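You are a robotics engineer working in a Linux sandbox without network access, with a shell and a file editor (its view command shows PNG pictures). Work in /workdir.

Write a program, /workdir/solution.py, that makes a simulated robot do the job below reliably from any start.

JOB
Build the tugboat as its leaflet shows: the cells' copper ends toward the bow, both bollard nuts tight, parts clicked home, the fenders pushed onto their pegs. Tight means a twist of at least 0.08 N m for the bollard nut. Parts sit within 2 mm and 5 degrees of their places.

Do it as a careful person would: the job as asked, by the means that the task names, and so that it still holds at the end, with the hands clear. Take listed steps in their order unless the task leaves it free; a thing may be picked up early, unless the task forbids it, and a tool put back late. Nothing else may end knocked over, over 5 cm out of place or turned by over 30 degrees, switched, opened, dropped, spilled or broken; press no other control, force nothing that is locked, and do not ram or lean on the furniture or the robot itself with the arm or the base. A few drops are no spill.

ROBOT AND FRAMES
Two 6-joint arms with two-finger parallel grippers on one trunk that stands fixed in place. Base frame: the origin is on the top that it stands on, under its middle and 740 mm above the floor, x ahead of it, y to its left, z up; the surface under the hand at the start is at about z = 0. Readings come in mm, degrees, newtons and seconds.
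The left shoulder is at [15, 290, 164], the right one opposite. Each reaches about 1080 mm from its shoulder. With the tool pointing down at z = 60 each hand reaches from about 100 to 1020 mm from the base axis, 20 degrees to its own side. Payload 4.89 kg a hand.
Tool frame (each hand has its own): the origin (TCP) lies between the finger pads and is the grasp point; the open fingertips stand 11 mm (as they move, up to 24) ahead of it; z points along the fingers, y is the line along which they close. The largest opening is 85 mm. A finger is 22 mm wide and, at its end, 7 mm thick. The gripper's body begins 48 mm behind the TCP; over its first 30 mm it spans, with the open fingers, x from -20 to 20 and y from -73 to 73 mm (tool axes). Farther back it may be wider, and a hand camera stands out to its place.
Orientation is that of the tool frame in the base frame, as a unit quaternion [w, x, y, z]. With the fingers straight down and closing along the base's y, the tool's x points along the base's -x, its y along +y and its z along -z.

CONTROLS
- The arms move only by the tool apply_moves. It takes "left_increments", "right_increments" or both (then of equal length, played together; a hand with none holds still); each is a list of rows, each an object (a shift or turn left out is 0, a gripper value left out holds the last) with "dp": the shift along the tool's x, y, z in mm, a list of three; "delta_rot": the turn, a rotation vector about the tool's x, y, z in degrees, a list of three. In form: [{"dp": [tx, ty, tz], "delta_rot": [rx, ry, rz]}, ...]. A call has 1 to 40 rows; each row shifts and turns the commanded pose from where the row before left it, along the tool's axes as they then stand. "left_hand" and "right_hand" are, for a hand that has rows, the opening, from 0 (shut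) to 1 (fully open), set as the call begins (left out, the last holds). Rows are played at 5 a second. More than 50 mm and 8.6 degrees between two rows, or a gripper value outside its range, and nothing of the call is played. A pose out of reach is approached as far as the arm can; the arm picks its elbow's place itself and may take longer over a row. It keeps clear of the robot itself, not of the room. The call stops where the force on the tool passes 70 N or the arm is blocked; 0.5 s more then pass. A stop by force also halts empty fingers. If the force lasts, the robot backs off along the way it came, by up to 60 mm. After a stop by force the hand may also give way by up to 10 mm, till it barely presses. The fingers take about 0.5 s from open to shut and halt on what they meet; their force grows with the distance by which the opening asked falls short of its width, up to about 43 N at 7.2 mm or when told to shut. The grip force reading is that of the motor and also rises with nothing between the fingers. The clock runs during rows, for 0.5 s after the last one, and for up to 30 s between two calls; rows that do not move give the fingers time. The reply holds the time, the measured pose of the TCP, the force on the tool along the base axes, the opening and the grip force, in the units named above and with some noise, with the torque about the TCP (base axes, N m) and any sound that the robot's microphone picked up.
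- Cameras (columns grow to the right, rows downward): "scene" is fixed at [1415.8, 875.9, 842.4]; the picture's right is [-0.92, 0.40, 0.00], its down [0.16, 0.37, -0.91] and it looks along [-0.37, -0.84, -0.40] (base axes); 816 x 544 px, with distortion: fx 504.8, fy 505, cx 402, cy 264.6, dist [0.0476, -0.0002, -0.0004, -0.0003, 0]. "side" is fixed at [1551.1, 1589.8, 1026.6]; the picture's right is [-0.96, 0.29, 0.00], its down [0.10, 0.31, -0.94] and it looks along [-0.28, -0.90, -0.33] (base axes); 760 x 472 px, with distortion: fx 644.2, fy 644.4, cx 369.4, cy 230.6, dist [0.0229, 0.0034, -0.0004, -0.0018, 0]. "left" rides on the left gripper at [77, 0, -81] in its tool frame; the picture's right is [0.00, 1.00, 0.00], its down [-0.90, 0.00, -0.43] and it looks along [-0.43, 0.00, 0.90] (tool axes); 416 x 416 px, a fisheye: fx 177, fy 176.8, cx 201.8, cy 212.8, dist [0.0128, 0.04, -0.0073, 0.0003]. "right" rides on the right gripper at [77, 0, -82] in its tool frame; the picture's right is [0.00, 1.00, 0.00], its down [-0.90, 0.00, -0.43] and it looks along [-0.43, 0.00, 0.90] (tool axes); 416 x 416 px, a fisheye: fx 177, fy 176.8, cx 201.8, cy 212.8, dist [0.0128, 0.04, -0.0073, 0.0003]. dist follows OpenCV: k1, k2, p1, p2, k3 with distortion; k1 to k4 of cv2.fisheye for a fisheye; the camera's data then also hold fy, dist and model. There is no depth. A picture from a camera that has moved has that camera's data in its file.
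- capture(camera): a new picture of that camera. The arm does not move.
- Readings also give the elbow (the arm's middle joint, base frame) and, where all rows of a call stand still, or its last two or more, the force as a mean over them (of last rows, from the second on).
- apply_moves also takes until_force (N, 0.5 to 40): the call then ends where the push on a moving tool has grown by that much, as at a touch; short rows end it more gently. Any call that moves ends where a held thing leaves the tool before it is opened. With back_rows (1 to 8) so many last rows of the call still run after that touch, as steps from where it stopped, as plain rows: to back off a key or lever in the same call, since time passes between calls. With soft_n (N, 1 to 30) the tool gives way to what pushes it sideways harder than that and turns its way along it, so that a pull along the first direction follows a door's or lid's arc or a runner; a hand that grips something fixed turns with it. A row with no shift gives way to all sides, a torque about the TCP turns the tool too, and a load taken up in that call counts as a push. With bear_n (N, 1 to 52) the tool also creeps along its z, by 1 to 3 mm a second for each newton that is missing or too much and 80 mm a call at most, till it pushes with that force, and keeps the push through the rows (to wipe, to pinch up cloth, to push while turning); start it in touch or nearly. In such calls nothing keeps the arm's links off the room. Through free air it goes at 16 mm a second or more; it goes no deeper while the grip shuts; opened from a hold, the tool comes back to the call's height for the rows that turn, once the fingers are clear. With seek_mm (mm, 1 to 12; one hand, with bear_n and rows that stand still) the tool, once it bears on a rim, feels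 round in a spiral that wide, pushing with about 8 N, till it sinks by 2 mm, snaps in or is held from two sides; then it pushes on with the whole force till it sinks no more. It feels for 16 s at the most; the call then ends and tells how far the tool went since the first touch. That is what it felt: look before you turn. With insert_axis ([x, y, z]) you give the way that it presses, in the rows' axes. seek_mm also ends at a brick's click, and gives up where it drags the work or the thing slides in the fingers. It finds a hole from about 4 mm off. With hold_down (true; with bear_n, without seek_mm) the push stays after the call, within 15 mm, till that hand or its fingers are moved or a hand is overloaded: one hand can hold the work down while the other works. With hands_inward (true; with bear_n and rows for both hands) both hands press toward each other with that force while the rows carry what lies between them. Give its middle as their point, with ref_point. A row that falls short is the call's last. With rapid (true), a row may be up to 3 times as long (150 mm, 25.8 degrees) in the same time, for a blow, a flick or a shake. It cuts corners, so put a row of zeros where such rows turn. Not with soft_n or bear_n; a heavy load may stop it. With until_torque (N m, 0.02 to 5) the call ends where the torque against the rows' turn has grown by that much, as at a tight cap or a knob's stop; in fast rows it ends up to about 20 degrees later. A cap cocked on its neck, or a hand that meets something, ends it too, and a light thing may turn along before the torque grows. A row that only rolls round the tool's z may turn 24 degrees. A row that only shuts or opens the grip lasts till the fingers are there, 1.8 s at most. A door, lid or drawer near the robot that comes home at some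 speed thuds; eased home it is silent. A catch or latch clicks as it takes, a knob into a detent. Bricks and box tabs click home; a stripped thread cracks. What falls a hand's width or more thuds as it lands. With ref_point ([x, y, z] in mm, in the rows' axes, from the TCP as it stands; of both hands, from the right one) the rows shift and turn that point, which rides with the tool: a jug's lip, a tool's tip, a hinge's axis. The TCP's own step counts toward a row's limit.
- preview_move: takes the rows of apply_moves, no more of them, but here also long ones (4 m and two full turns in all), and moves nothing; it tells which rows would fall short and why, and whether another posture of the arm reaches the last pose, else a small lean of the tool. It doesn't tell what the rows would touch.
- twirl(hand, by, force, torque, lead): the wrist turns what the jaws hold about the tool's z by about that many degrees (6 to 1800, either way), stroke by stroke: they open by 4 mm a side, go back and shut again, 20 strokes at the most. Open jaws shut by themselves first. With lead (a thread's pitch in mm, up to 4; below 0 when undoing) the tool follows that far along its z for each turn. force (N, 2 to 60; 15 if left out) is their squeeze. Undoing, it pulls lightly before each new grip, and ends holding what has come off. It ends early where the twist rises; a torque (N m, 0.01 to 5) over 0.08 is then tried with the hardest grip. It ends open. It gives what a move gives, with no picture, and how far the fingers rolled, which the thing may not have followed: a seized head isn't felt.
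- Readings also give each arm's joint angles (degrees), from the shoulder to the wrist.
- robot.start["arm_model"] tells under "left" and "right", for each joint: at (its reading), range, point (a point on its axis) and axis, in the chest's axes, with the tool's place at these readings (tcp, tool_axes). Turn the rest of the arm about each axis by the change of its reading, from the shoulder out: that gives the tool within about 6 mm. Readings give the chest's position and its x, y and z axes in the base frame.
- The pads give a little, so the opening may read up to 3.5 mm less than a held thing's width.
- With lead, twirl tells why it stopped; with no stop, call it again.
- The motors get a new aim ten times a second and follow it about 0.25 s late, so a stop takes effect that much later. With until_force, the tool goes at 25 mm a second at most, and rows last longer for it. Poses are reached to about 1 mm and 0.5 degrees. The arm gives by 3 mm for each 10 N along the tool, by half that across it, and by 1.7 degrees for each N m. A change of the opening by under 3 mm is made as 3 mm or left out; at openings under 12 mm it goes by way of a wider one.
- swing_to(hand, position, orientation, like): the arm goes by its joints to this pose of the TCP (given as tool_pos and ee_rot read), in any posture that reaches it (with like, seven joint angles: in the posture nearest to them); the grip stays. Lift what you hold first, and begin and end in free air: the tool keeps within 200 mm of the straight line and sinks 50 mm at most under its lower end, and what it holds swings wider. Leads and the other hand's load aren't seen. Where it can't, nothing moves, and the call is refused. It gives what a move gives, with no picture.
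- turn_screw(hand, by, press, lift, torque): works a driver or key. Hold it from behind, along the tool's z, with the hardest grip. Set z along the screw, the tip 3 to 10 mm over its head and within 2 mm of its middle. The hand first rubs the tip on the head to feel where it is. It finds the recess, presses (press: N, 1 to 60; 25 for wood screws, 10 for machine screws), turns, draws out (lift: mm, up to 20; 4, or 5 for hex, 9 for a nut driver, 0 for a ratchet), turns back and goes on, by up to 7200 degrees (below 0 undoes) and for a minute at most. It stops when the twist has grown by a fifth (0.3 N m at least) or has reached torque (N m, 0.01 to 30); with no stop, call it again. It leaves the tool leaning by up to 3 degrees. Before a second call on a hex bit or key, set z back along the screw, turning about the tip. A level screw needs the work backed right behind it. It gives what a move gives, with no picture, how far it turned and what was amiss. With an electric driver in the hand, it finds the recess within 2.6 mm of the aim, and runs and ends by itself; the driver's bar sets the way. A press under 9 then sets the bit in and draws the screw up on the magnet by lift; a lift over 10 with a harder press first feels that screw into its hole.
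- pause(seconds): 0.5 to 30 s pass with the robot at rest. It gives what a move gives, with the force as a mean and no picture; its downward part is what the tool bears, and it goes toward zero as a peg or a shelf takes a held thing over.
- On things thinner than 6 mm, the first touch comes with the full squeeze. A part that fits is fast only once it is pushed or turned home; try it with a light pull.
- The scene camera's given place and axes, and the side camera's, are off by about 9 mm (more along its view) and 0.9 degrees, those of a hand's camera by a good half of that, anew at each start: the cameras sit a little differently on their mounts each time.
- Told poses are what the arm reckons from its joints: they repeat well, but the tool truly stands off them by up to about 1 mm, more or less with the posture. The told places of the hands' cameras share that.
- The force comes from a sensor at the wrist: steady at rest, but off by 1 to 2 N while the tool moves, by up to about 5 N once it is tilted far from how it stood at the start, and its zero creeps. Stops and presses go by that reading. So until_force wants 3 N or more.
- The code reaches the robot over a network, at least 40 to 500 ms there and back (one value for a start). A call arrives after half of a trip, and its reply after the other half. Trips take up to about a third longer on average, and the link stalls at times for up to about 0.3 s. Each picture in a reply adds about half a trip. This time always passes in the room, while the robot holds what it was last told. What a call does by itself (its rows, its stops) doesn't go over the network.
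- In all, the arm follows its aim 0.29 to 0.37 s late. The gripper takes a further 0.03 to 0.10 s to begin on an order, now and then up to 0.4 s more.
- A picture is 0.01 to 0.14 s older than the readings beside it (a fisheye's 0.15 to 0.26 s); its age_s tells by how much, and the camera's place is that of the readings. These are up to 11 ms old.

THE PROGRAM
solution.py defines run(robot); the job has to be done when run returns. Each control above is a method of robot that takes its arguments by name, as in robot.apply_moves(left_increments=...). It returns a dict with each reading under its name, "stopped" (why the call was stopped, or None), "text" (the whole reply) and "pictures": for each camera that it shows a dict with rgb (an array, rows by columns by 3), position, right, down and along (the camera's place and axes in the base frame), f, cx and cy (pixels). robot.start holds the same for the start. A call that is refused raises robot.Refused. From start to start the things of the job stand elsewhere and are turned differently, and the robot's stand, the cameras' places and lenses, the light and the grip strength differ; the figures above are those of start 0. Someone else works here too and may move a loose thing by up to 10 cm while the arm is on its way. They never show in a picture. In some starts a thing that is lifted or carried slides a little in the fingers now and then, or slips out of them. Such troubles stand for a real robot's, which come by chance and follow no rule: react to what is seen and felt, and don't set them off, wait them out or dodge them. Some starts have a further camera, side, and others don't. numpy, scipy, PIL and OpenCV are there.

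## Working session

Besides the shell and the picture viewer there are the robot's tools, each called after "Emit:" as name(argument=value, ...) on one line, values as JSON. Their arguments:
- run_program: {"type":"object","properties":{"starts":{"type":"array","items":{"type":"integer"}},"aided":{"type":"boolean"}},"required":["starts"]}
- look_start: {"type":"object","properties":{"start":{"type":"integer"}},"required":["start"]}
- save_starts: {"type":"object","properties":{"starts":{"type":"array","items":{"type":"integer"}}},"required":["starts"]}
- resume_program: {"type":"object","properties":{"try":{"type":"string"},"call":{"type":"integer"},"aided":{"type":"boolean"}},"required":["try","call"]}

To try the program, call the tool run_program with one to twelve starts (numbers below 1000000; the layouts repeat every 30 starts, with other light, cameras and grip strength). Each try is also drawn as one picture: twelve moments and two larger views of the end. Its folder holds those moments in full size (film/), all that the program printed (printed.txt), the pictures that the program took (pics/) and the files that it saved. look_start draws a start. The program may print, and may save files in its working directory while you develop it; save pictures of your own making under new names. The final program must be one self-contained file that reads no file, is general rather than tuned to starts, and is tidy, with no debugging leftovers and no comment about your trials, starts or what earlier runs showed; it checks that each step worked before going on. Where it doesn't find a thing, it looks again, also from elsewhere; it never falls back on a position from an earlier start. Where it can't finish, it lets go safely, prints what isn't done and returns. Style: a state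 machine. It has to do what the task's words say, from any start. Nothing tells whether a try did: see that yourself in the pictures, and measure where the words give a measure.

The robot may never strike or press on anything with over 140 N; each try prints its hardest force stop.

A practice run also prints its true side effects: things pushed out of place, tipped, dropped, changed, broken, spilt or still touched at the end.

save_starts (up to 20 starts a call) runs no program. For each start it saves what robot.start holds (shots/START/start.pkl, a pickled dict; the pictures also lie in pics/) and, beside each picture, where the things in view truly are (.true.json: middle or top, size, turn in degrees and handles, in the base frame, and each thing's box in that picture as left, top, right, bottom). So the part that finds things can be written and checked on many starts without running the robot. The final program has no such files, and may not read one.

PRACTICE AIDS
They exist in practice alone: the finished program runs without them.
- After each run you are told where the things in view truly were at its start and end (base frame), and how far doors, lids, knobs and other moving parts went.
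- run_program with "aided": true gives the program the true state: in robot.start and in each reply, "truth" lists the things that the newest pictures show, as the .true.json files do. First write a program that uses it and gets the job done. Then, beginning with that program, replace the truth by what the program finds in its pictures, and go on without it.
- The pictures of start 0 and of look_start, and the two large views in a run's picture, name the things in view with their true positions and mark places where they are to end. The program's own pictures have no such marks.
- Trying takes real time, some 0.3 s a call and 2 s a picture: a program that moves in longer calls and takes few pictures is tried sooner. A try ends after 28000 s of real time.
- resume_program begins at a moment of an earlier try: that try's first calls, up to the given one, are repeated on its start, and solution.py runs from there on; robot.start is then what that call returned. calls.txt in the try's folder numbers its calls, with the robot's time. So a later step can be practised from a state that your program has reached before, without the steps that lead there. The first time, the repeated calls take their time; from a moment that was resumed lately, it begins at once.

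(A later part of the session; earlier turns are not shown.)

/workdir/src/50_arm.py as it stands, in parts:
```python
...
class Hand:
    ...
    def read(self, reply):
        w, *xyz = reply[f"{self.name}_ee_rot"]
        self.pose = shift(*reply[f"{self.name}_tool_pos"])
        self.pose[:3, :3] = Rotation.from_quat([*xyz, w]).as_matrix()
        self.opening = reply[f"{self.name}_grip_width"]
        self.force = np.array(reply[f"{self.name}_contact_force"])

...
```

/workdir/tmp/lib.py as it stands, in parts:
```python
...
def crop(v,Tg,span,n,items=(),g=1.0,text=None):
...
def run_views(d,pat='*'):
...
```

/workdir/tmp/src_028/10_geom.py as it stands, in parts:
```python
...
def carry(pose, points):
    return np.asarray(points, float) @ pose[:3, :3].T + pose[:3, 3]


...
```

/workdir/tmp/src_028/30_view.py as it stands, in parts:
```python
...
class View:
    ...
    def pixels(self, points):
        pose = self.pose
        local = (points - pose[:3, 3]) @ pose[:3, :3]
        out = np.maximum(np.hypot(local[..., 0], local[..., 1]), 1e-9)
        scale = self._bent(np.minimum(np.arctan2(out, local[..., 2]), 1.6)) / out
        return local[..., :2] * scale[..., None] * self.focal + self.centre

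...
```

Emit:
run_program(starts=[152,153,154,158,160,161,162,165,167,168,169,171], aided=true)

```text
start 152: the program ran to its end; ended at 2334 s after 939 calls; force stops 0; side effects: none; picture: runs/029_start152/film.png
truly, at the start (base frame, mm): ballast slug middle [570.0, -429.0, 20.0], turned -44.0 degrees; ballast slug middle [665.0, -428.0, 20.0], turned 48.0 degrees; tugboat deck middle [610.0, -110.0, 26.0], turned 90.0 degrees; tire fender middle [459.0, -366.0, 27.0], turned 90.0 degrees; tire fender middle [459.0, -306.0, 27.0], turned 90.0 degrees; tire fender middle [411.0, -366.0, 27.0], turned 90.0 degrees; tire fender middle [411.0, -306.0, 27.0], turned 90.0 degrees; boat motor middle [624.0, -384.0, 17.0], turned -99.0 degrees; green cell middle [356.0, -444.0, 7.0], turned 169.0 degrees; green cell middle [519.0, -318.0, 16.0], turned 147.0 degrees; bollard nut middle [451.0, 209.0, 18.0], turned -109.0 degrees; bollard nut middle [631.0, 191.0, 18.0], turned 48.0 degrees; tugboat cabin middle [420.0, 105.0, 29.0], turned 90.0 degrees; tow winch middle [693.0, 72.0, 10.0], turned 162.0 degrees; wheelhouse middle [527.0, 45.0, 26.0], turned 4.0 degrees; smokestack middle [613.0, 42.0, 22.0], turned -156.0 degrees
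truly, at the end (base frame, mm): ballast slug middle [470.0, -40.0, 26.0], turned 113.0 degrees; ballast slug middle [470.0, -72.0, 26.0], turned 76.0 degrees; tugboat deck middle [470.0, -105.0, 58.0], turned 90.0 degrees; tire fender middle [524.0, -91.0, 36.0], turned -91.0 degrees; tire fender middle [523.0, -151.0, 36.0], turned -90.0 degrees; tire fender middle [416.0, -90.0, 36.0], turned 90.0 degrees; tire fender middle [416.0, -150.0, 36.0], turned 89.0 degrees; boat motor middle [469.0, -180.0, 29.0], turned 89.0 degrees; green cell middle [485.0, -123.0, 28.0], turned 89.0 degrees; green cell middle [455.0, -123.0, 28.0], turned 89.0 degrees; bollard nut middle [471.0, -11.0, 63.0], turned 70.0 degrees; bollard nut middle [469.0, -207.0, 63.0], turned 91.0 degrees; tugboat cabin middle [470.0, -93.0, 75.0], turned 90.0 degrees; tow winch middle [470.0, -163.0, 68.0], turned 90.0 degrees; wheelhouse middle [471.0, -74.0, 102.0], turned 90.0 degrees; smokestack middle [470.0, -118.0, 107.0], turned -20.0 degrees
Setback (examine): there is no room to look.
troubles {'0examine': 1} MB 375

start 153: the program ran to its end; ended at 2642 s after 1000 calls; force stops 0; side effects: none; picture: runs/029_start153/film.png
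truly, at the start (base frame, mm): ballast slug middle [577.0, -316.0, 20.0], turned 99.0 degrees; ballast slug middle [659.0, -167.0, 20.0], turned -178.0 degrees; tugboat deck middle [610.0, -10.0, 26.0], turned 90.0 degrees; tire fender middle [459.0, -266.0, 27.0], turned 90.0 degrees; tire fender middle [459.0, -206.0, 27.0], turned 90.0 degrees; tire fender middle [411.0, -266.0, 27.0], turned 90.0 degrees; tire fender middle [411.0, -206.0, 27.0], turned 90.0 degrees; boat motor middle [510.0, -322.0, 17.0], turned -139.0 degrees; green cell middle [381.0, -328.0, 16.0], turned 174.0 degrees; green cell middle [518.0, -219.0, 16.0], turned -62.0 degrees; bollard nut middle [589.0, 300.0, 18.0], turned 162.0 degrees; bollard nut middle [672.0, 231.0, 18.0], turned 122.0 degrees; tugboat cabin middle [402.0, 190.0, 29.0], turned 71.0 degrees; tow winch middle [656.0, 341.0, 13.0], turned 93.0 degrees; wheelhouse middle [584.0, 155.0, 26.0], turned 180.0 degrees; smokestack middle [657.0, 145.0, 22.0], turned -95.0 degrees
truly, at the end (base frame, mm): ballast slug middle [464.0, 54.0, 26.0], turned -113.0 degrees; ballast slug middle [464.0, 21.0, 26.0], turned 166.0 degrees; tugboat deck middle [462.0, -13.0, 58.0], turned 89.0 degrees; tire fender middle [408.0, -56.0, 36.0], turned 89.0 degrees; tire fender middle [409.0, 4.0, 36.0], turned 89.0 degrees; tire fender middle [516.0, 1.0, 36.0], turned -91.0 degrees; tire fender middle [515.0, -59.0, 36.0], turned -91.0 degrees; boat motor middle [461.0, -87.0, 29.0], turned 89.0 degrees; green cell middle [477.0, -31.0, 28.0], turned 89.0 degrees; green cell middle [447.0, -30.0, 28.0], turned 89.0 degrees; bollard nut middle [460.0, -114.0, 63.0], turned 89.0 degrees; bollard nut middle [465.0, 82.0, 64.0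], turned -24.0 degrees; tugboat cabin middle [463.0, -1.0, 75.0], turned 88.0 degrees; tow winch middle [461.0, -71.0, 68.0], turned 89.0 degrees; wheelhouse middle [463.0, 18.0, 102.0], turned 89.0 degrees; smokestack middle [462.0, -26.0, 107.0], turned 76.0 degrees
Setback (pick): the fingers met something over the mast.
Setback (pick): the fingers met something over the mast.
troubles {'14pick': 2} MB 376

start 154: the program ran to its end; ended at 2636 s after 1110 calls; force stops 0; side effects: none; picture: runs/029_start154/film.png
truly, at the start (base frame, mm): ballast slug middle [534.0, -405.0, 20.0], turned -154.0 degrees; ballast slug middle [628.0, -336.0, 20.0], turned -172.0 degrees; tugboat deck middle [610.0, -110.0, 26.0], turned 90.0 degrees; tire fender middle [459.0, -366.0, 27.0], turned 90.0 degrees; tire fender middle [459.0, -306.0, 27.0], turned 90.0 degrees; tire fender middle [411.0, -366.0, 27.0], turned 90.0 degrees; tire fender middle [411.0, -306.0, 27.0], turned 90.0 degrees; boat motor middle [526.0, -263.0, 17.0], turned 34.0 degrees; green cell middle [616.0, -422.0, 16.0], turned 48.0 degrees; green cell middle [505.0, -325.0, 16.0], turned 62.0 degrees; bollard nut middle [630.0, 114.0, 18.0], turned -102.0 degrees; bollard nut middle [561.0, 105.0, 18.0], turned 135.0 degrees; tugboat cabin middle [386.0, 167.0, 29.0], turned -13.0 degrees; tow winch middle [670.0, 182.0, 19.0], turned -62.0 degrees; wheelhouse middle [508.0, 62.0, 26.0], turned 90.0 degrees; smokestack middle [473.0, 113.0, 22.0], turned -44.0 degrees
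truly, at the end (base frame, mm): ballast slug middle [464.0, -69.0, 26.0], turned 79.0 degrees; ballast slug middle [465.0, -37.0, 26.0], turned 17.0 degrees; tugboat deck middle [463.0, -103.0, 58.0], turned 89.0 degrees; tire fender middle [517.0, -149.0, 36.0], turned 89.0 degrees; tire fender middle [410.0, -88.0, 36.0], turned -91.0 degrees; tire fender middle [517.0, -89.0, 36.0], turned -91.0 degrees; tire fender middle [409.0, -148.0, 36.0], turned 88.0 degrees; boat motor middle [463.0, -178.0, 29.0], turned 89.0 degrees; green cell middle [479.0, -122.0, 28.0], turned 89.0 degrees; green cell middle [449.0, -121.0, 28.0], turned 89.0 degrees; bollard nut middle [465.0, -9.0, 64.0], turned 112.0 degrees; bollard nut middle [463.0, -205.0, 63.0], turned -96.0 degrees; tugboat cabin middle [464.0, -91.0, 75.0], turned 89.0 degrees; tow winch middle [463.0, -161.0, 68.0], turned -91.0 degrees; wheelhouse middle [464.0, -72.0, 102.0], turned 89.0 degrees; smokestack middle [463.0, -116.0, 107.0], turned 87.0 degrees
Setback (examine): there is no room to look.
Setback (pick): the fingers met something over the mast.
Setback (pick): the fingers met something over the mast.
Setback (pick): the fingers met something over the mast.
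troubles {'LEANT': 1, '0examine': 1, '14pick': 3} MB 382

start 158: the program ran to its end; ended at 2328 s after 931 calls; force stops 0; side effects: none; picture: runs/029_start158/film.png
truly, at the start (base frame, mm): ballast slug middle [374.0, -425.0, 20.0], turned 134.0 degrees; ballast slug middle [536.0, -305.0, 20.0], turned 24.0 degrees; tugboat deck middle [610.0, -110.0, 26.0], turned 90.0 degrees; tire fender middle [459.0, -366.0, 27.0], turned 90.0 degrees; tire fender middle [459.0, -306.0, 27.0], turned 90.0 degrees; tire fender middle [411.0, -366.0, 27.0], turned 90.0 degrees; tire fender middle [411.0, -306.0, 27.0], turned 90.0 degrees; boat motor middle [433.0, -429.0, 17.0], turned 107.0 degrees; green cell middle [493.0, -412.0, 16.0], turned -173.0 degrees; green cell middle [652.0, -257.0, 16.0], turned 19.0 degrees; bollard nut middle [598.0, 67.0, 18.0], turned 130.0 degrees; bollard nut middle [691.0, 172.0, 9.0], turned 22.0 degrees; tugboat cabin middle [354.0, 159.0, 27.0], turned 93.0 degrees; tow winch middle [548.0, 77.0, 19.0], turned -39.0 degrees; wheelhouse middle [467.0, 59.0, 26.0], turned -107.0 degrees; smokestack middle [618.0, 200.0, 22.0], turned -155.0 degrees
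truly, at the end (base frame, mm): ballast slug middle [464.0, -77.0, 26.0], turned 140.0 degrees; ballast slug middle [466.0, -45.0, 26.0], turned 18.0 degrees; tugboat deck middle [462.0, -111.0, 58.0], turned 87.0 degrees; tire fender middle [407.0, -153.0, 36.0], turned 87.0 degrees; tire fender middle [514.0, -158.0, 36.0], turned -93.0 degrees; tire fender middle [410.0, -93.0, 36.0], turned -93.0 degrees; tire fender middle [517.0, -98.0, 36.0], turned -93.0 degrees; boat motor middle [459.0, -185.0, 29.0], turned 87.0 degrees; green cell middle [477.0, -129.0, 28.0], turned 87.0 degrees; green cell middle [447.0, -128.0, 28.0], turned 87.0 degrees; bollard nut middle [457.0, -213.0, 63.0], turned -65.0 degrees; bollard nut middle [467.0, -17.0, 64.0], turned 13.0 degrees; tugboat cabin middle [463.0, -99.0, 75.0], turned 87.0 degrees; tow winch middle [459.0, -169.0, 68.0], turned -93.0 degrees; wheelhouse middle [464.0, -80.0, 102.0], turned 88.0 degrees; smokestack middle [462.0, -124.0, 107.0], turned -152.0 degrees
troubles {} MB 374

start 160: the program ran to its end; ended at 2351 s after 973 calls; force stops 0; side effects: none; picture: runs/029_start160/film.png
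truly, at the start (base frame, mm): ballast slug middle [571.0, -318.0, 20.0], turned -31.0 degrees; ballast slug middle [666.0, -186.0, 20.0], turned -90.0 degrees; tugboat deck middle [610.0, -10.0, 26.0], turned 90.0 degrees; tire fender middle [459.0, -266.0, 27.0], turned 90.0 degrees; tire fender middle [459.0, -206.0, 27.0], turned 90.0 degrees; tire fender middle [411.0, -266.0, 27.0], turned 90.0 degrees; tire fender middle [411.0, -206.0, 27.0], turned 90.0 degrees; boat motor middle [433.0, -324.0, 17.0], turned 4.0 degrees; green cell middle [486.0, -334.0, 15.0], turned 98.0 degrees; green cell middle [643.0, -263.0, 16.0], turned 89.0 degrees; bollard nut middle [665.0, 293.0, 18.0], turned 151.0 degrees; bollard nut middle [567.0, 213.0, 18.0], turned -62.0 degrees; tugboat cabin middle [420.0, 205.0, 29.0], turned 90.0 degrees; tow winch middle [497.0, 230.0, 19.0], turned 178.0 degrees; wheelhouse middle [508.0, 162.0, 26.0], turned 90.0 degrees; smokestack middle [565.0, 157.0, 22.0], turned -176.0 degrees
truly, at the end (base frame, mm): ballast slug middle [462.0, 60.0, 26.0], turned -23.0 degrees; ballast slug middle [461.0, 28.0, 26.0], turned 25.0 degrees; tugboat deck middle [459.0, -6.0, 58.0], turned 88.0 degrees; tire fender middle [514.0, 7.0, 36.0], turned 88.0 degrees; tire fender middle [407.0, 11.0, 36.0], turned 88.0 degrees; tire fender middle [511.0, -53.0, 36.0], turned 88.0 degrees; tire fender middle [404.0, -49.0, 36.0], turned 88.0 degrees; boat motor middle [457.0, -81.0, 29.0], turned 89.0 degrees; green cell middle [444.0, -24.0, 28.0], turned 88.0 degrees; green cell middle [474.0, -25.0, 28.0], turned 88.0 degrees; bollard nut middle [456.0, -108.0, 63.0], turned -138.0 degrees; bollard nut middle [463.0, 88.0, 63.0], turned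 156.0 degrees; tugboat cabin middle [459.0, 6.0, 75.0], turned 88.0 degrees; tow winch middle [457.0, -64.0, 68.0], turned -92.0 degrees; wheelhouse middle [460.0, 25.0, 102.0], turned 87.0 degrees; smokestack middle [459.0, -19.0, 107.0], turned 155.0 degrees
Setback (examine): there is no room to look.
troubles {'0examine': 1} MB 381

start 161: the program ran to its end; ended at 2335 s after 1000 calls; force stops 0; side effects: none; picture: runs/029_start161/film.png
truly, at the start (base frame, mm): ballast slug middle [666.0, -401.0, 20.0], turned -151.0 degrees; ballast slug middle [503.0, -283.0, 20.0], turned -176.0 degrees; tugboat deck middle [610.0, -110.0, 26.0], turned 90.0 degrees; tire fender middle [459.0, -366.0, 27.0], turned 90.0 degrees; tire fender middle [459.0, -306.0, 27.0], turned 90.0 degrees; tire fender middle [411.0, -366.0, 27.0], turned 90.0 degrees; tire fender middle [411.0, -306.0, 27.0], turned 90.0 degrees; boat motor middle [599.0, -441.0, 12.0], turned 45.0 degrees; green cell middle [426.0, -490.0, 7.0], turned -169.0 degrees; green cell middle [525.0, -329.0, 16.0], turned 174.0 degrees; bollard nut middle [635.0, 163.0, 18.0], turned -32.0 degrees; bollard nut middle [603.0, 230.0, 9.0], turned 164.0 degrees; tugboat cabin middle [349.0, 149.0, 27.0], turned -5.0 degrees; tow winch middle [585.0, 54.0, 19.0], turned -29.0 degrees; wheelhouse middle [503.0, 205.0, 26.0], turned -95.0 degrees; smokestack middle [527.0, 41.0, 22.0], turned -152.0 degrees
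truly, at the end (base frame, mm): ballast slug middle [469.0, -70.0, 26.0], turned 160.0 degrees; ballast slug middle [468.0, -38.0, 26.0], turned -85.0 degrees; tugboat deck middle [469.0, -104.0, 58.0], turned 91.0 degrees; tire fender middle [415.0, -90.0, 36.0], turned 91.0 degrees; tire fender middle [416.0, -150.0, 36.0], turned -89.0 degrees; tire fender middle [522.0, -88.0, 36.0], turned -89.0 degrees; tire fender middle [524.0, -148.0, 36.0], turned -89.0 degrees; boat motor middle [470.0, -178.0, 29.0], turned 90.0 degrees; green cell middle [454.0, -122.0, 28.0], turned 91.0 degrees; green cell middle [484.0, -121.0, 28.0], turned 91.0 degrees; bollard nut middle [467.0, -10.0, 63.0], turned 113.0 degrees; bollard nut middle [471.0, -206.0, 64.0], turned -46.0 degrees; tugboat cabin middle [469.0, -92.0, 75.0], turned 91.0 degrees; tow winch middle [470.0, -162.0, 68.0], turned 92.0 degrees; wheelhouse middle [468.0, -73.0, 102.0], turned 91.0 degrees; smokestack middle [469.0, -117.0, 107.0], turned -27.0 degrees
Setback (examine): there is no room to look.
troubles {'1examine': 1} MB 377

start 162: the program ran to its end; ended at 2537 s after 939 calls; force stops 0; side effects: none; picture: runs/029_start162/film.png
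truly, at the start (base frame, mm): ballast slug middle [652.0, -405.0, 10.0], turned 5.0 degrees; ballast slug middle [638.0, -343.0, 20.0], turned 155.0 degrees; tugboat deck middle [610.0, -60.0, 26.0], turned 90.0 degrees; tire fender middle [459.0, -316.0, 27.0], turned 90.0 degrees; tire fender middle [459.0, -256.0, 27.0], turned 90.0 degrees; tire fender middle [411.0, -316.0, 27.0], turned 90.0 degrees; tire fender middle [411.0, -256.0, 27.0], turned 90.0 degrees; boat motor middle [662.0, -215.0, 17.0], turned -26.0 degrees; green cell middle [575.0, -443.0, 7.0], turned 38.0 degrees; green cell middle [516.0, -228.0, 16.0], turned 128.0 degrees; bollard nut middle [593.0, 254.0, 18.0], turned -42.0 degrees; bollard nut middle [483.0, 248.0, 18.0], turned -2.0 degrees; tugboat cabin middle [405.0, 225.0, 29.0], turned -79.0 degrees; tow winch middle [667.0, 105.0, 19.0], turned 165.0 degrees; wheelhouse middle [508.0, 112.0, 26.0], turned 90.0 degrees; smokestack middle [544.0, 340.0, 13.0], turned -101.0 degrees
truly, at the end (base frame, mm): ballast slug middle [458.0, -19.0, 26.0], turned 58.0 degrees; ballast slug middle [459.0, 13.0, 26.0], turned -106.0 degrees; tugboat deck middle [457.0, -53.0, 58.0], turned 89.0 degrees; tire fender middle [403.0, -97.0, 36.0], turned -90.0 degrees; tire fender middle [404.0, -37.0, 36.0], turned -91.0 degrees; tire fender middle [511.0, -99.0, 36.0], turned -91.0 degrees; tire fender middle [511.0, -39.0, 36.0], turned -91.0 degrees; boat motor middle [456.0, -127.0, 29.0], turned 89.0 degrees; green cell middle [472.0, -71.0, 28.0], turned 89.0 degrees; green cell middle [442.0, -71.0, 28.0], turned 89.0 degrees; bollard nut middle [456.0, -155.0, 63.0], turned -140.0 degrees; bollard nut middle [459.0, 41.0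, 63.0], turned -43.0 degrees; tugboat cabin middle [457.0, -41.0, 75.0], turned 89.0 degrees; tow winch middle [456.0, -111.0, 68.0], turned 89.0 degrees; wheelhouse middle [457.0, -22.0, 102.0], turned 89.0 degrees; smokestack middle [457.0, -66.0, 107.0], turned 75.0 degrees
Setback (pick): no free way for the right hand.
troubles {'1pick': 1} MB 375

start 165: the program ran to its end; ended at 3041 s after 1099 calls; force stops 0; side effects: none; picture: runs/029_start165/film.png
truly, at the start (base frame, mm): ballast slug middle [600.0, -322.0, 20.0], turned 90.0 degrees; ballast slug middle [588.0, -369.0, 20.0], turned -49.0 degrees; tugboat deck middle [560.0, -60.0, 26.0], turned 90.0 degrees; tire fender middle [409.0, -316.0, 27.0], turned 90.0 degrees; tire fender middle [409.0, -256.0, 27.0], turned 90.0 degrees; tire fender middle [361.0, -316.0, 27.0], turned 90.0 degrees; tire fender middle [361.0, -256.0, 27.0], turned 90.0 degrees; boat motor middle [502.0, -376.0, 17.0], turned -142.0 degrees; green cell middle [557.0, -289.0, 16.0], turned -96.0 degrees; green cell middle [458.0, -322.0, 16.0], turned -99.0 degrees; bollard nut middle [490.0, 249.0, 18.0], turned 17.0 degrees; bollard nut middle [607.0, 100.0, 18.0], turned -161.0 degrees; tugboat cabin middle [375.0, 118.0, 29.0], turned 98.0 degrees; tow winch middle [607.0, 286.0, 13.0], turned 72.0 degrees; wheelhouse middle [480.0, 112.0, 26.0], turned -126.0 degrees; smokestack middle [598.0, -212.0, 22.0], turned 162.0 degrees
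truly, at the end (base frame, mm): ballast slug middle [408.0, -17.0, 26.0], turned -68.0 degrees; ballast slug middle [405.0, 15.0, 26.0], turned -115.0 degrees; tugboat deck middle [412.0, -50.0, 58.0], turned 96.0 degrees; tire fender middle [362.0, -101.0, 36.0], turned 96.0 degrees; tire fender middle [463.0, -30.0, 36.0], turned -84.0 degrees; tire fender middle [469.0, -90.0, 36.0], turned 96.0 degrees; tire fender middle [356.0, -41.0, 36.0], turned 96.0 degrees; boat motor middle [419.0, -124.0, 29.0], turned 98.0 degrees; green cell middle [428.0, -67.0, 28.0], turned 96.0 degrees; green cell middle [398.0, -70.0, 28.0], turned 96.0 degrees; bollard nut middle [402.0, 43.0, 63.0], turned 154.0 degrees; bollard nut middle [421.0, -152.0, 63.0], turned -81.0 degrees; tugboat cabin middle [411.0, -38.0, 75.0], turned 96.0 degrees; tow winch middle [418.0, -107.0, 68.0], turned 96.0 degrees; wheelhouse middle [409.0, -19.0, 102.0], turned 95.0 degrees; smokestack middle [413.0, -63.0, 107.0], turned -4.0 degrees
Setback (examine): there is no room to look.
Setback (insert): the forward starboard fender does not go in.
troubles {'0examine': 1, '15insert': 1} MB 381

start 167: the program ran to its end; ended at 2279 s after 939 calls; force stops 0; side effects: none; picture: runs/029_start167/film.png
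truly, at the start (base frame, mm): ballast slug middle [639.0, -196.0, 20.0], turned -58.0 degrees; ballast slug middle [501.0, -278.0, 20.0], turned -166.0 degrees; tugboat deck middle [610.0, -10.0, 26.0], turned 90.0 degrees; tire fender middle [459.0, -266.0, 27.0], turned 90.0 degrees; tire fender middle [459.0, -206.0, 27.0], turned 90.0 degrees; tire fender middle [411.0, -266.0, 27.0], turned 90.0 degrees; tire fender middle [411.0, -206.0, 27.0], turned 90.0 degrees; boat motor middle [593.0, -177.0, 17.0], turned 102.0 degrees; green cell middle [535.0, -194.0, 16.0], turned 128.0 degrees; green cell middle [525.0, -383.0, 7.0], turned -165.0 degrees; bollard nut middle [696.0, 220.0, 9.0], turned -77.0 degrees; bollard nut middle [564.0, 306.0, 18.0], turned 2.0 degrees; tugboat cabin middle [424.0, 233.0, 29.0], turned 102.0 degrees; tow winch middle [642.0, 203.0, 19.0], turned 1.0 degrees; wheelhouse middle [509.0, 318.0, 24.0], turned -165.0 degrees; smokestack middle [564.0, 205.0, 22.0], turned 172.0 degrees
truly, at the end (base frame, mm): ballast slug middle [464.0, 23.0, 26.0], turned 54.0 degrees; ballast slug middle [465.0, 55.0, 26.0], turned 174.0 degrees; tugboat deck middle [463.0, -11.0, 58.0], turned 89.0 degrees; tire fender middle [410.0, 5.0, 36.0], turned -91.0 degrees; tire fender middle [409.0, -55.0, 36.0], turned -91.0 degrees; tire fender middle [516.0, -56.0, 36.0], turned 89.0 degrees; tire fender middle [517.0, 4.0, 36.0], turned -91.0 degrees; boat motor middle [462.0, -85.0, 29.0], turned 89.0 degrees; green cell middle [448.0, -28.0, 28.0], turned 89.0 degrees; green cell middle [478.0, -29.0, 28.0], turned 89.0 degrees; bollard nut middle [462.0, -112.0, 63.0], turned -5.0 degrees; bollard nut middle [465.0, 84.0, 63.0],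 turned 137.0 degrees; tugboat cabin middle [464.0, 1.0, 75.0], turned 89.0 degrees; tow winch middle [462.0, -68.0, 68.0], turned -91.0 degrees; wheelhouse middle [464.0, 20.0, 102.0], turned 89.0 degrees; smokestack middle [463.0, -24.0, 107.0], turned -9.0 degrees
troubles {} MB 376

start 168: the program ran to its end; ended at 2320 s after 910 calls; force stops 0; side effects: none; picture: runs/029_start168/film.png
truly, at the start (base frame, mm): ballast slug middle [632.0, -408.0, 20.0], turned -70.0 degrees; ballast slug middle [603.0, -309.0, 20.0], turned 154.0 degrees; tugboat deck middle [610.0, -110.0, 26.0], turned 90.0 degrees; tire fender middle [459.0, -366.0, 27.0], turned 90.0 degrees; tire fender middle [459.0, -306.0, 27.0], turned 90.0 degrees; tire fender middle [411.0, -366.0, 27.0], turned 90.0 degrees; tire fender middle [411.0, -306.0, 27.0], turned 90.0 degrees; boat motor middle [423.0, -433.0, 17.0], turned 77.0 degrees; green cell middle [507.0, -380.0, 16.0], turned 123.0 degrees; green cell middle [645.0, -280.0, 16.0], turned 88.0 degrees; bollard nut middle [675.0, 52.0, 18.0], turned 110.0 degrees; bollard nut middle [685.0, 172.0, 9.0], turned -147.0 degrees; tugboat cabin middle [406.0, 183.0, 29.0], turned 113.0 degrees; tow winch middle [504.0, 97.0, 19.0], turned 140.0 degrees; wheelhouse middle [652.0, 110.0, 26.0], turned -134.0 degrees; smokestack middle [585.0, 53.0, 31.0], turned 90.0 degrees
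truly, at the end (base frame, mm): ballast slug middle [476.0, -37.0, 26.0], turned 76.0 degrees; ballast slug middle [476.0, -69.0, 26.0], turned -165.0 degrees; tugboat deck middle [476.0, -104.0, 58.0], turned 89.0 degrees; tire fender middle [528.0, -149.0, 36.0], turned -91.0 degrees; tire fender middle [422.0, -87.0, 36.0], turned 89.0 degrees; tire fender middle [529.0, -89.0, 36.0], turned -91.0 degrees; tire fender middle [421.0, -147.0, 36.0], turned 89.0 degrees; boat motor middle [474.0, -177.0, 29.0], turned 89.0 degrees; green cell middle [460.0, -121.0, 28.0], turned 89.0 degrees; green cell middle [490.0, -121.0, 28.0], turned 89.0 degrees; bollard nut middle [473.0, -205.0, 64.0], turned -99.0 degrees; bollard nut middle [477.0, -9.0, 63.0], turned 176.0 degrees; tugboat cabin middle [476.0, -92.0, 75.0], turned 89.0 degrees; tow winch middle [475.0, -162.0, 68.0], turned -91.0 degrees; wheelhouse middle [476.0, -73.0, 102.0], turned 89.0 degrees; smokestack middle [475.0, -117.0, 107.0], turned -113.0 degrees
troubles {} MB 374

start 169: the program ran to its end; ended at 2395 s after 1018 calls; force stops 0; side effects: none; picture: runs/029_start169/film.png
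truly, at the start (base frame, mm): ballast slug middle [628.0, -377.0, 20.0], turned 117.0 degrees; ballast slug middle [575.0, -449.0, 10.0], turned 174.0 degrees; tugboat deck middle [610.0, -110.0, 26.0], turned 90.0 degrees; tire fender middle [459.0, -366.0, 27.0], turned 90.0 degrees; tire fender middle [459.0, -306.0, 27.0], turned 90.0 degrees; tire fender middle [411.0, -366.0, 27.0], turned 90.0 degrees; tire fender middle [411.0, -306.0, 27.0], turned 90.0 degrees; boat motor middle [627.0, -254.0, 17.0], turned -174.0 degrees; green cell middle [554.0, -291.0, 16.0], turned -12.0 degrees; green cell middle [658.0, -328.0, 16.0], turned -164.0 degrees; bollard nut middle [556.0, 239.0, 9.0], turned -169.0 degrees; bollard nut middle [631.0, 70.0, 18.0], turned 111.0 degrees; tugboat cabin middle [385.0, 163.0, 29.0], turned 104.0 degrees; tow winch middle [690.0, 51.0, 14.0], turned 0.0 degrees; wheelhouse middle [513.0, 119.0, 26.0], turned 104.0 degrees; smokestack middle [585.0, 53.0, 31.0], turned 90.0 degrees
truly, at the end (base frame, mm): ballast slug middle [462.0, -42.0, 26.0], turned -33.0 degrees; ballast slug middle [463.0, -74.0, 26.0], turned 105.0 degrees; tugboat deck middle [464.0, -108.0, 58.0], turned 92.0 degrees; tire fender middle [413.0, -155.0, 36.0], turned 92.0 degrees; tire fender middle [410.0, -95.0, 36.0], turned -88.0 degrees; tire fender middle [520.0, -150.0, 36.0], turned -88.0 degrees; tire fender middle [517.0, -90.0, 36.0], turned -88.0 degrees; boat motor middle [467.0, -182.0, 29.0], turned 93.0 degrees; green cell middle [450.0, -126.0, 28.0], turned 92.0 degrees; green cell middle [480.0, -125.0, 28.0], turned 92.0 degrees; bollard nut middle [461.0, -14.0, 63.0], turned -86.0 degrees; bollard nut middle [468.0,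 -209.0, 63.0], turned 78.0 degrees; tugboat cabin middle [463.0, -96.0, 75.0], turned 92.0 degrees; tow winch middle [466.0, -166.0, 68.0], turned 92.0 degrees; wheelhouse middle [463.0, -77.0, 102.0], turned 92.0 degrees; smokestack middle [464.0, -121.0, 107.0], turned -77.0 degrees
troubles {} MB 377

start 171: the program ran to its end; ended at 2729 s after 1017 calls; force stops 0; side effects: none; picture: runs/029_start171/film.png
truly, at the start (base frame, mm): ballast slug middle [623.0, -281.0, 20.0], turned 150.0 degrees; ballast slug middle [562.0, -455.0, 10.0], turned 175.0 degrees; tugboat deck middle [610.0, -110.0, 26.0], turned 90.0 degrees; tire fender middle [459.0, -366.0, 27.0], turned 90.0 degrees; tire fender middle [459.0, -306.0, 27.0], turned 90.0 degrees; tire fender middle [411.0, -366.0, 27.0], turned 90.0 degrees; tire fender middle [411.0, -306.0, 27.0], turned 90.0 degrees; boat motor middle [528.0, -288.0, 17.0], turned 25.0 degrees; green cell middle [494.0, -386.0, 16.0], turned 82.0 degrees; green cell middle [673.0, -487.0, 7.0], turned 27.0 degrees; bollard nut middle [669.0, 78.0, 18.0], turned -169.0 degrees; bollard nut middle [625.0, 172.0, 18.0], turned -10.0 degrees; tugboat cabin middle [388.0, 178.0, 29.0], turned 108.0 degrees; tow winch middle [680.0, 212.0, 14.0], turned 9.0 degrees; wheelhouse middle [524.0, 63.0, 26.0], turned -90.0 degrees; smokestack middle [484.0, 199.0, 22.0], turned -41.0 degrees
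truly, at the end (base frame, mm): ballast slug middle [468.0, -75.0, 26.0], turned 79.0 degrees; ballast slug middle [468.0, -43.0, 26.0], turned 20.0 degrees; tugboat deck middle [468.0, -109.0, 58.0], turned 89.0 degrees; tire fender middle [414.0, -93.0, 36.0], turned 89.0 degrees; tire fender middle [414.0, -153.0, 36.0], turned 89.0 degrees; tire fender middle [521.0, -155.0, 36.0], turned -91.0 degrees; tire fender middle [522.0, -95.0, 36.0], turned -91.0 degrees; boat motor middle [467.0, -184.0, 29.0], turned 89.0 degrees; green cell middle [482.0, -127.0, 28.0], turned 90.0 degrees; green cell middle [452.0, -127.0, 28.0], turned 89.0 degrees; bollard nut middle [467.0, -211.0, 64.0], turned 111.0 degrees; bollard nut middle [469.0, -15.0, 63.0], turned -114.0 degrees; tugboat cabin middle [468.0, -97.0, 75.0], turned 90.0 degrees; tow winch middle [467.0, -167.0, 68.0], turned -90.0 degrees; wheelhouse middle [468.0, -78.0, 102.0], turned 90.0 degrees; smokestack middle [468.0, -122.0, 107.0], turned 25.0 degrees
troubles {} MB 380
```

```bash
cd /workdir && ls runs/029_start152/film | head -20 && python -c "
from PIL import Image
im=Image.open('runs/029_start152/film.png');print(im.size)"; cat tmp/sum.sh; grep -H -E "TROUBLE|LEANT" runs/029_start*/trace.txt | cut -c1-220
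```

```text
00_0s.png
01_67s.png
02_112s.png
03_222s.png
04_345s.png
05_539s.png
06_744s.png
07_1055s.png
08_1338s.png
09_1647s.png
10_1926s.png
11_2334s.png
(1280, 1000)
#!/bin/bash
cd /workdir
for d in runs/$1_start${2:-*}; do echo "=== $d $(tail -2 $d/printed.txt | tr '\n' ' ' | cut -c1-200)"; grep -E "^==|TROUBLE|LEANT|^  (lay_down|hunt|make_room|press|regrip|seek_boat|survey|pick>examine|align>lay)|thud|crack" $d/trace.txt | awk '/^==/{if($2!=n){printf "%s[%s]", (k?" ":""), $2; k=0}; n=$2; next} /TROUBLE|LEANT|thud|crack/{printf "\n   %s\n   ", substr($0,1,170); k=1; next} {split($1,a,">"); printf " %s", a[1]; k=1} END{print ""}' | sed -E 's/(\[[0-9]+\])+(\[[0-9]+\])/\2/g'; done
runs/029_start152/trace.txt:  examine TROUBLE Trouble('there is no room to look') t159 v32
runs/029_start153/trace.txt:  pick TROUBLE Trouble('the fingers met something over the mast') t1858 v168
runs/029_start153/trace.txt:  pick TROUBLE Trouble('the fingers met something over the mast') t1956 v190
runs/029_start154/trace.txt:   LEANT ['the right upper arm leant on something, up to 4 N '] 105.6 [479.6, 499.0, 303.0] [420.1, -428.5, 170.2]
runs/029_start154/trace.txt:  examine TROUBLE Trouble('there is no room to look') t163 v33
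runs/029_start154/trace.txt:  pick TROUBLE Trouble('the fingers met something over the mast') t1807 v170
runs/029_start154/trace.txt:  pick TROUBLE Trouble('the fingers met something over the mast') t1895 v192
runs/029_start154/trace.txt:  pick TROUBLE Trouble('the fingers met something over the mast') t1984 v214
runs/029_start160/trace.txt:  examine TROUBLE Trouble('there is no room to look') t154 v32
runs/029_start161/trace.txt:  examine TROUBLE Trouble('there is no room to look') t248 v45
runs/029_start162/trace.txt:  pick TROUBLE Trouble('no free way for the right hand') t315 v49
runs/029_start165/trace.txt:  examine TROUBLE Trouble('there is no room to look') t182 v33
runs/029_start165/trace.txt:  insert TROUBLE Trouble('the forward starboard fender does not go in') t2382 v202
```

View /workdir/runs/029_start154/film.png

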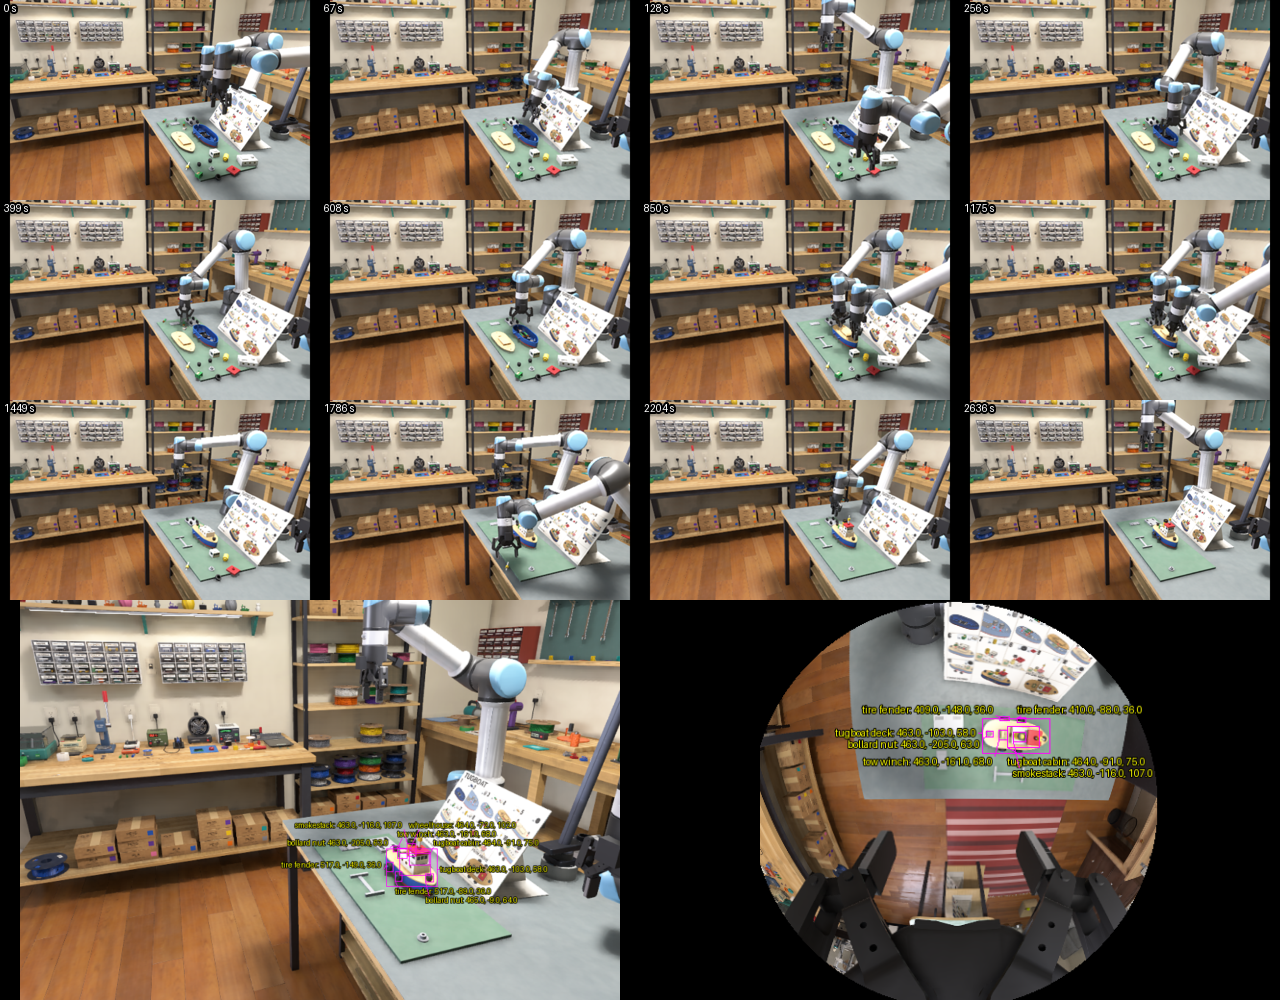

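```bash
cd /workdir && cat > tmp/ends.py <<'EOF'
exec(open('tmp/lib.py').read())
import glob
from PIL import Image, ImageDraw
tiles=[]
for d in sorted(glob.glob(f'runs/{sys.argv[1]}_start*')):
    vs=run_views(d[5:],'*inspect*')
    for v in vs[:1]+vs[2:3]:
        P=v.state['boat']; uv=v.pixels(carry(P,np.array([(0,0,85.)])))[0].round().astype(int)
        im=Image.fromarray(v.rgb).crop((uv[0]-110,uv[1]-100,uv[0]+110,uv[1]+100)).resize((330,300),Image.LANCZOS)
        ImageDraw.Draw(im).text((3,3),d[5:],fill=(255,0,255)); tiles.append(im)
W=6;S=Image.new('RGB',(330*W,300*((len(tiles)+W-1)//W)))
for i,t in enumerate(tiles):S.paste(t,(330*(i%W),300*(i//W)))
S.save('tmp/a.png')
EOF
export OMP_NUM_THREADS=1 OPENBLAS_NUM_THREADS=1; timeout 300 python tmp/ends.py 029; bash tmp/sum.sh 029 | cut -c1-260; for s in 153 154; do sed -n '/== 14/,/== 15/p' runs/029_start$s/trace.txt | cut -c1-200; done
```

```text
=== runs/029_start152 Setback (examine): there is no room to look. troubles {'0examine': 1} MB 375 
 survey
     examine TROUBLE Trouble('there is no room to look') t159 v32
    make_room press [1] press [3] lay_down [4] press [5] press [6] hunt [8] lay_down [10] lay_down [18]
=== runs/029_start153 Setback (pick): the fingers met something over the mast. troubles {'14pick': 2} MB 376 
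 survey press [1] press [5] press [6] hunt [10] lay_down [14]
     pick TROUBLE Trouble('the fingers met something over the mast') t1858 v168
    survey
     pick TROUBLE Trouble('the fingers met something over the mast') t1956 v190
    survey lay_down [18]
=== runs/029_start154 Setback (pick): the fingers met something over the mast. troubles {'LEANT': 1, '0examine': 1, '14pick': 3} MB 382 

      LEANT ['the right upper arm leant on something, up to 4 N '] 105.6 [479.6, 499.0, 303.0] [420.1, -428.5, 170.2]
    survey
     examine TROUBLE Trouble('there is no room to look') t163 v33
    make_room press [1] press [4] press [5] press [8] lay_down lay_down [10] lay_down [14]
     pick TROUBLE Trouble('the fingers met something over the mast') t1807 v170
    survey
     pick TROUBLE Trouble('the fingers met something over the mast') t1895 v192
    survey
     pick TROUBLE Trouble('the fingers met something over the mast') t1984 v214
    survey lay_down [18]
=== runs/029_start158 troubles {} MB 374 
 survey press [1] press [2] lay_down [3] lay_down [4] lay_down [5] press [8] lay_down [10] lay_down [18]
=== runs/029_start160 Setback (examine): there is no room to look. troubles {'0examine': 1} MB 381 
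 survey
     examine TROUBLE Trouble('there is no room to look') t154 v32
    make_room press [1] press [5] press [8] lay_down lay_down [10] lay_down [15] align lay_down [16] align lay_down [18]
=== runs/029_start161 Setback (examine): there is no room to look. troubles {'1examine': 1} MB 377 
 survey press [1]
     examine TROUBLE Trouble('there is no room to look') t248 v45
    make_room press [3] lay_down [5] press [7] lay_down [8] lay_down lay_down [9] hunt [10] lay_down [18] regrip
=== runs/029_start162 Setback (pick): no free way for the right hand. troubles {'1pick': 1} MB 375 
 survey press [1]
     pick TROUBLE Trouble('no free way for the right hand') t315 v49
    make_room lay_down pick press [5] press [8] lay_down [10] lay_down [18]
=== runs/029_start165 Setback (insert): the forward starboard fender does not go in. troubles {'0examine': 1, '15insert': 1} MB 381 
 survey
     examine TROUBLE Trouble('there is no room to look') t182 v33
    make_room press [1] press [3] lay_down [5] press [7] lay_down [8] lay_down pick lay_down [10] lay_down [12] lay_down [15] align lay_down
     insert TROUBLE Trouble('the forward starboard fender does not go in') t2382 v202
    lay_down [16] regrip [17] regrip [18]
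=== runs/029_start167 troubles {} MB 376 
 survey press [1] press [5] press [7] lay_down [8] lay_down [10] lay_down [14] lay_down [18]
=== runs/029_start168 troubles {} MB 374 
 survey make_room press [1] press [5] press [8] lay_down lay_down [10] hunt [18]
=== runs/029_start169 troubles {} MB 377 
 survey lay_down press [1] make_room lay_down press [3] lay_down [5] press [6] pick lay_down lay_down [8] lay_down [14] lay_down [18]
=== runs/029_start171 troubles {} MB 380 
 survey make_room lay_down press [1] press [5] press [8] lay_down lay_down [10] lay_down [18] lay_down lay_down
== 14 mast call 654 t1828
  examine>pick v165 cpu2 mast [454.1 320.3   7.1] up [-1.0, -0.0, -0.0]
    feel6 l at [456.5 326.6  27.6] F[-1.2 -0.3  0.5] w62.6 row 4 (left hand): TOUCH 
  pick TROUBLE Trouble('the fingers met something over the mast') t1858 v168
  recover>choose v169 cpu0 
== 14 mast call 668 t1860
  survey>choose v169 cpu4 
== 14 mast call 707 t1919
  examine>pick v187 cpu2 mast [454.1 320.3   7.1] up [-1.0, -0.0, -0.0]
    feel6 l at [456.1 327.3  27.2] F[-1.6 -0.5  0.5] w62.6 row 4 (left hand): TOUCH 
  pick TROUBLE Trouble('the fingers met something over the mast') t1956 v190
  recover>choose v191 cpu0 
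== 14 mast call 720 t1959
  survey>choose v191 cpu4 
== 14 mast call 759 t2020
  examine>pick v209 cpu2 mast [454.1 320.    7.1] up [-1.0, -0.0, -0.0]
    feel6 l at [456.1 328.   23. ] F[-1.7 -2.6 -0.5] w68.3  
    grip 0 -> w56.1 at [456.5 329.3  24.5] F[-1.9 -0.9  2.2]
  pick>route v212 cpu5 l tilt 53 yaw -101 load [ 7.5 -0.1 18.7] ry [-66. -75. -75.]
    feel3.5 l at [459.6 250.2  35. ] F[-0.5 -0.8 -0.6] w56.1 row 6 (left hand): TOUCH 
  lay_down>examine v213 cpu3 
  examine>pick v213 cpu2 mast [453.8 249.4  16.1] up [-1.0, 0.0, -0.0]
    feel6 l at [453.8 261.9  37.8] F[-1.2 -3.1 -1.2] w26.5  
    grip 0 -> w13.6 at [453.7 261.9  37.9] F[-1.2 -2.5 -1. ]
  pick>route v216 cpu0 l tilt 38 yaw -90 load [ 3.4  0.  25. ] ry [162.   0.  79.]
  align>insert v217 cpu2 l tilt 52 yaw 129 load [ 3.4  0.  25. ] slip 0.08/0.54 [ 0.1 -0.   1.3] [ 0.  -0.4 -0. ] boat [461.6 -11.1] 87.7
    feel4.0 l err [ 0.3 -0.9  6.2] F[-0.2 -5.1 -0.8] w13.6 row 4 (left hand): TOUCH 
    bear30.0 l err [ 0.5 -0.2 -1.2] F[-0.4 -4.8 30.7] w13.6  {'heard': 'snap'}
    ease l err [-0.  -0.8 -0.7] F[ 0.  -5.5 12.2] w13.6  
    ease l err [-0.1 -0.9 -0.6] F[-0.4 -5.4  2.4] w13.6  
  insert>check v219 cpu0 
  check>judge v219 cpu2 off [-0.1 -0.1  1.3] 0.43 free [-0.4 -0.2  1.3] ang 0 0.44 boat [461.1 -10.8] 87.8
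== 15 forward starboard fender call 811 t2149
== 14 mast call 693 t1780
  examine>pick v167 cpu2 mast [688.1  98.4   8.6] up [-0.98, 0.11, -0.18]
    feel6 l at [694.9 107.4  33.2] F[0.4 2.1 0.6] w20.5 row 5 (left hand): TOUCH 
  pick TROUBLE Trouble('the fingers met something over the mast') t1807 v170
  recover>choose v171 cpu0 
== 14 mast call 705 t1809
  survey>choose v171 cpu4 
== 14 mast call 744 t1860
  examine>pick v189 cpu2 mast [688.1  98.2   8.6] up [-0.97, 0.17, -0.18]
    feel6 l at [693.6 106.3  33.5] F[0.6 1.7 1.6] w20.5 row 5 (left hand): TOUCH 
  pick TROUBLE Trouble('the fingers met something over the mast') t1895 v192
  recover>choose v193 cpu0 
== 14 mast call 760 t1897
  survey>choose v193 cpu4 
== 14 mast call 799 t1948
  examine>pick v211 cpu2 mast [688.   98.4   8.6] up [-0.98, -0.02, -0.19]
    feel6 l at [693.7 106.7  34. ] F[0.4 2.  1.7] w20.1 row 5 (left hand): TOUCH 
  pick TROUBLE Trouble('the fingers met something over the mast') t1984 v214
  recover>choose v215 cpu0 
== 14 mast call 813 t1986
  survey>choose v215 cpu4 
== 14 mast call 852 t2035
  examine>pick v233 cpu2 mast [688.1  98.3   8.7] up [-0.98, 0.08, -0.18]
  pick>clear_part v236 cpu0 
    feel3 l at [656.8  71.7  37. ] F[1.  2.1 0.4] w0.0  
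  clear_part>examine v236 cpu0 
  examine>pick v236 cpu2 mast [695.  101.4   7.1] up [-1.0, -0.0, -0.0]
    feel6 l at [695.1 101.6  28.9] F[0.3 2.4 2.1] w19.8  
    grip 0 -> w14.1 at [695.1 101.5  29.1] F[0.3 2.3 2.5]
  pick>route v239 cpu3 l tilt 30 yaw 61 load [11.2  0.  19. ] ry [  0. -60.   0.]
    feel3.5 l at [616.6  92.9  38.1] F[0.3 2.7 1.6] w14.1 row 6 (left hand): TOUCH 
  lay_down>examine v240 cpu2 
  examine>pick v240 cpu2 mast [617.7  92.2  16.1] up [-1.0, -0.0, -0.0]
    feel6 l at [617.  104.6  36.9] F[ 0.7  0.  -0.4] w25.8  
    grip 0 -> w14.1 at [617.4 105.4  37.5] F[ 0.4 -0.3 -0.8]
  pick>route v243 cpu0 l tilt 38 yaw -90 load [ 2.9  0.  24.8] ry [  0. 128.   0.]
  align>insert v244 cpu2 l tilt 53 yaw 86 load [ 2.9 -0.  24.8] slip 0.09/0.57 [-0.1 -0.   2.8] [0.  4.9 0. ] boat [ 468.7 -105. ] 88.6
    feel4.0 l err [ 0.5 -0.4  8.5] F[ 1.2 -0.3 -1.8] w13.7 row 3 (left hand): TOUCH 
    bear30.0 l err [ 0.6 -1.  -0.1] F[-3.  -0.7 26.1] w13.7  {'heard': 'snap, pop'}
    ease l err [ 0.3 -0.8  0.2] F[-3.8  6.1 14. ] w13.7  {'heard': 'snap'}
    ease l err [ 0.2 -0.8  0.3] F[-0.3  0.3  1.6] w13.7  
  insert>check v246 cpu0 
  check>judge v246 cpu2 off [-0.1 -0.   1.1] 0.38 free [-0.4 -0.2  1.3] ang 3 0.44 boat [ 469.2 -104.1] 88.5
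== 15 forward starboard fender call 916 t2165
```

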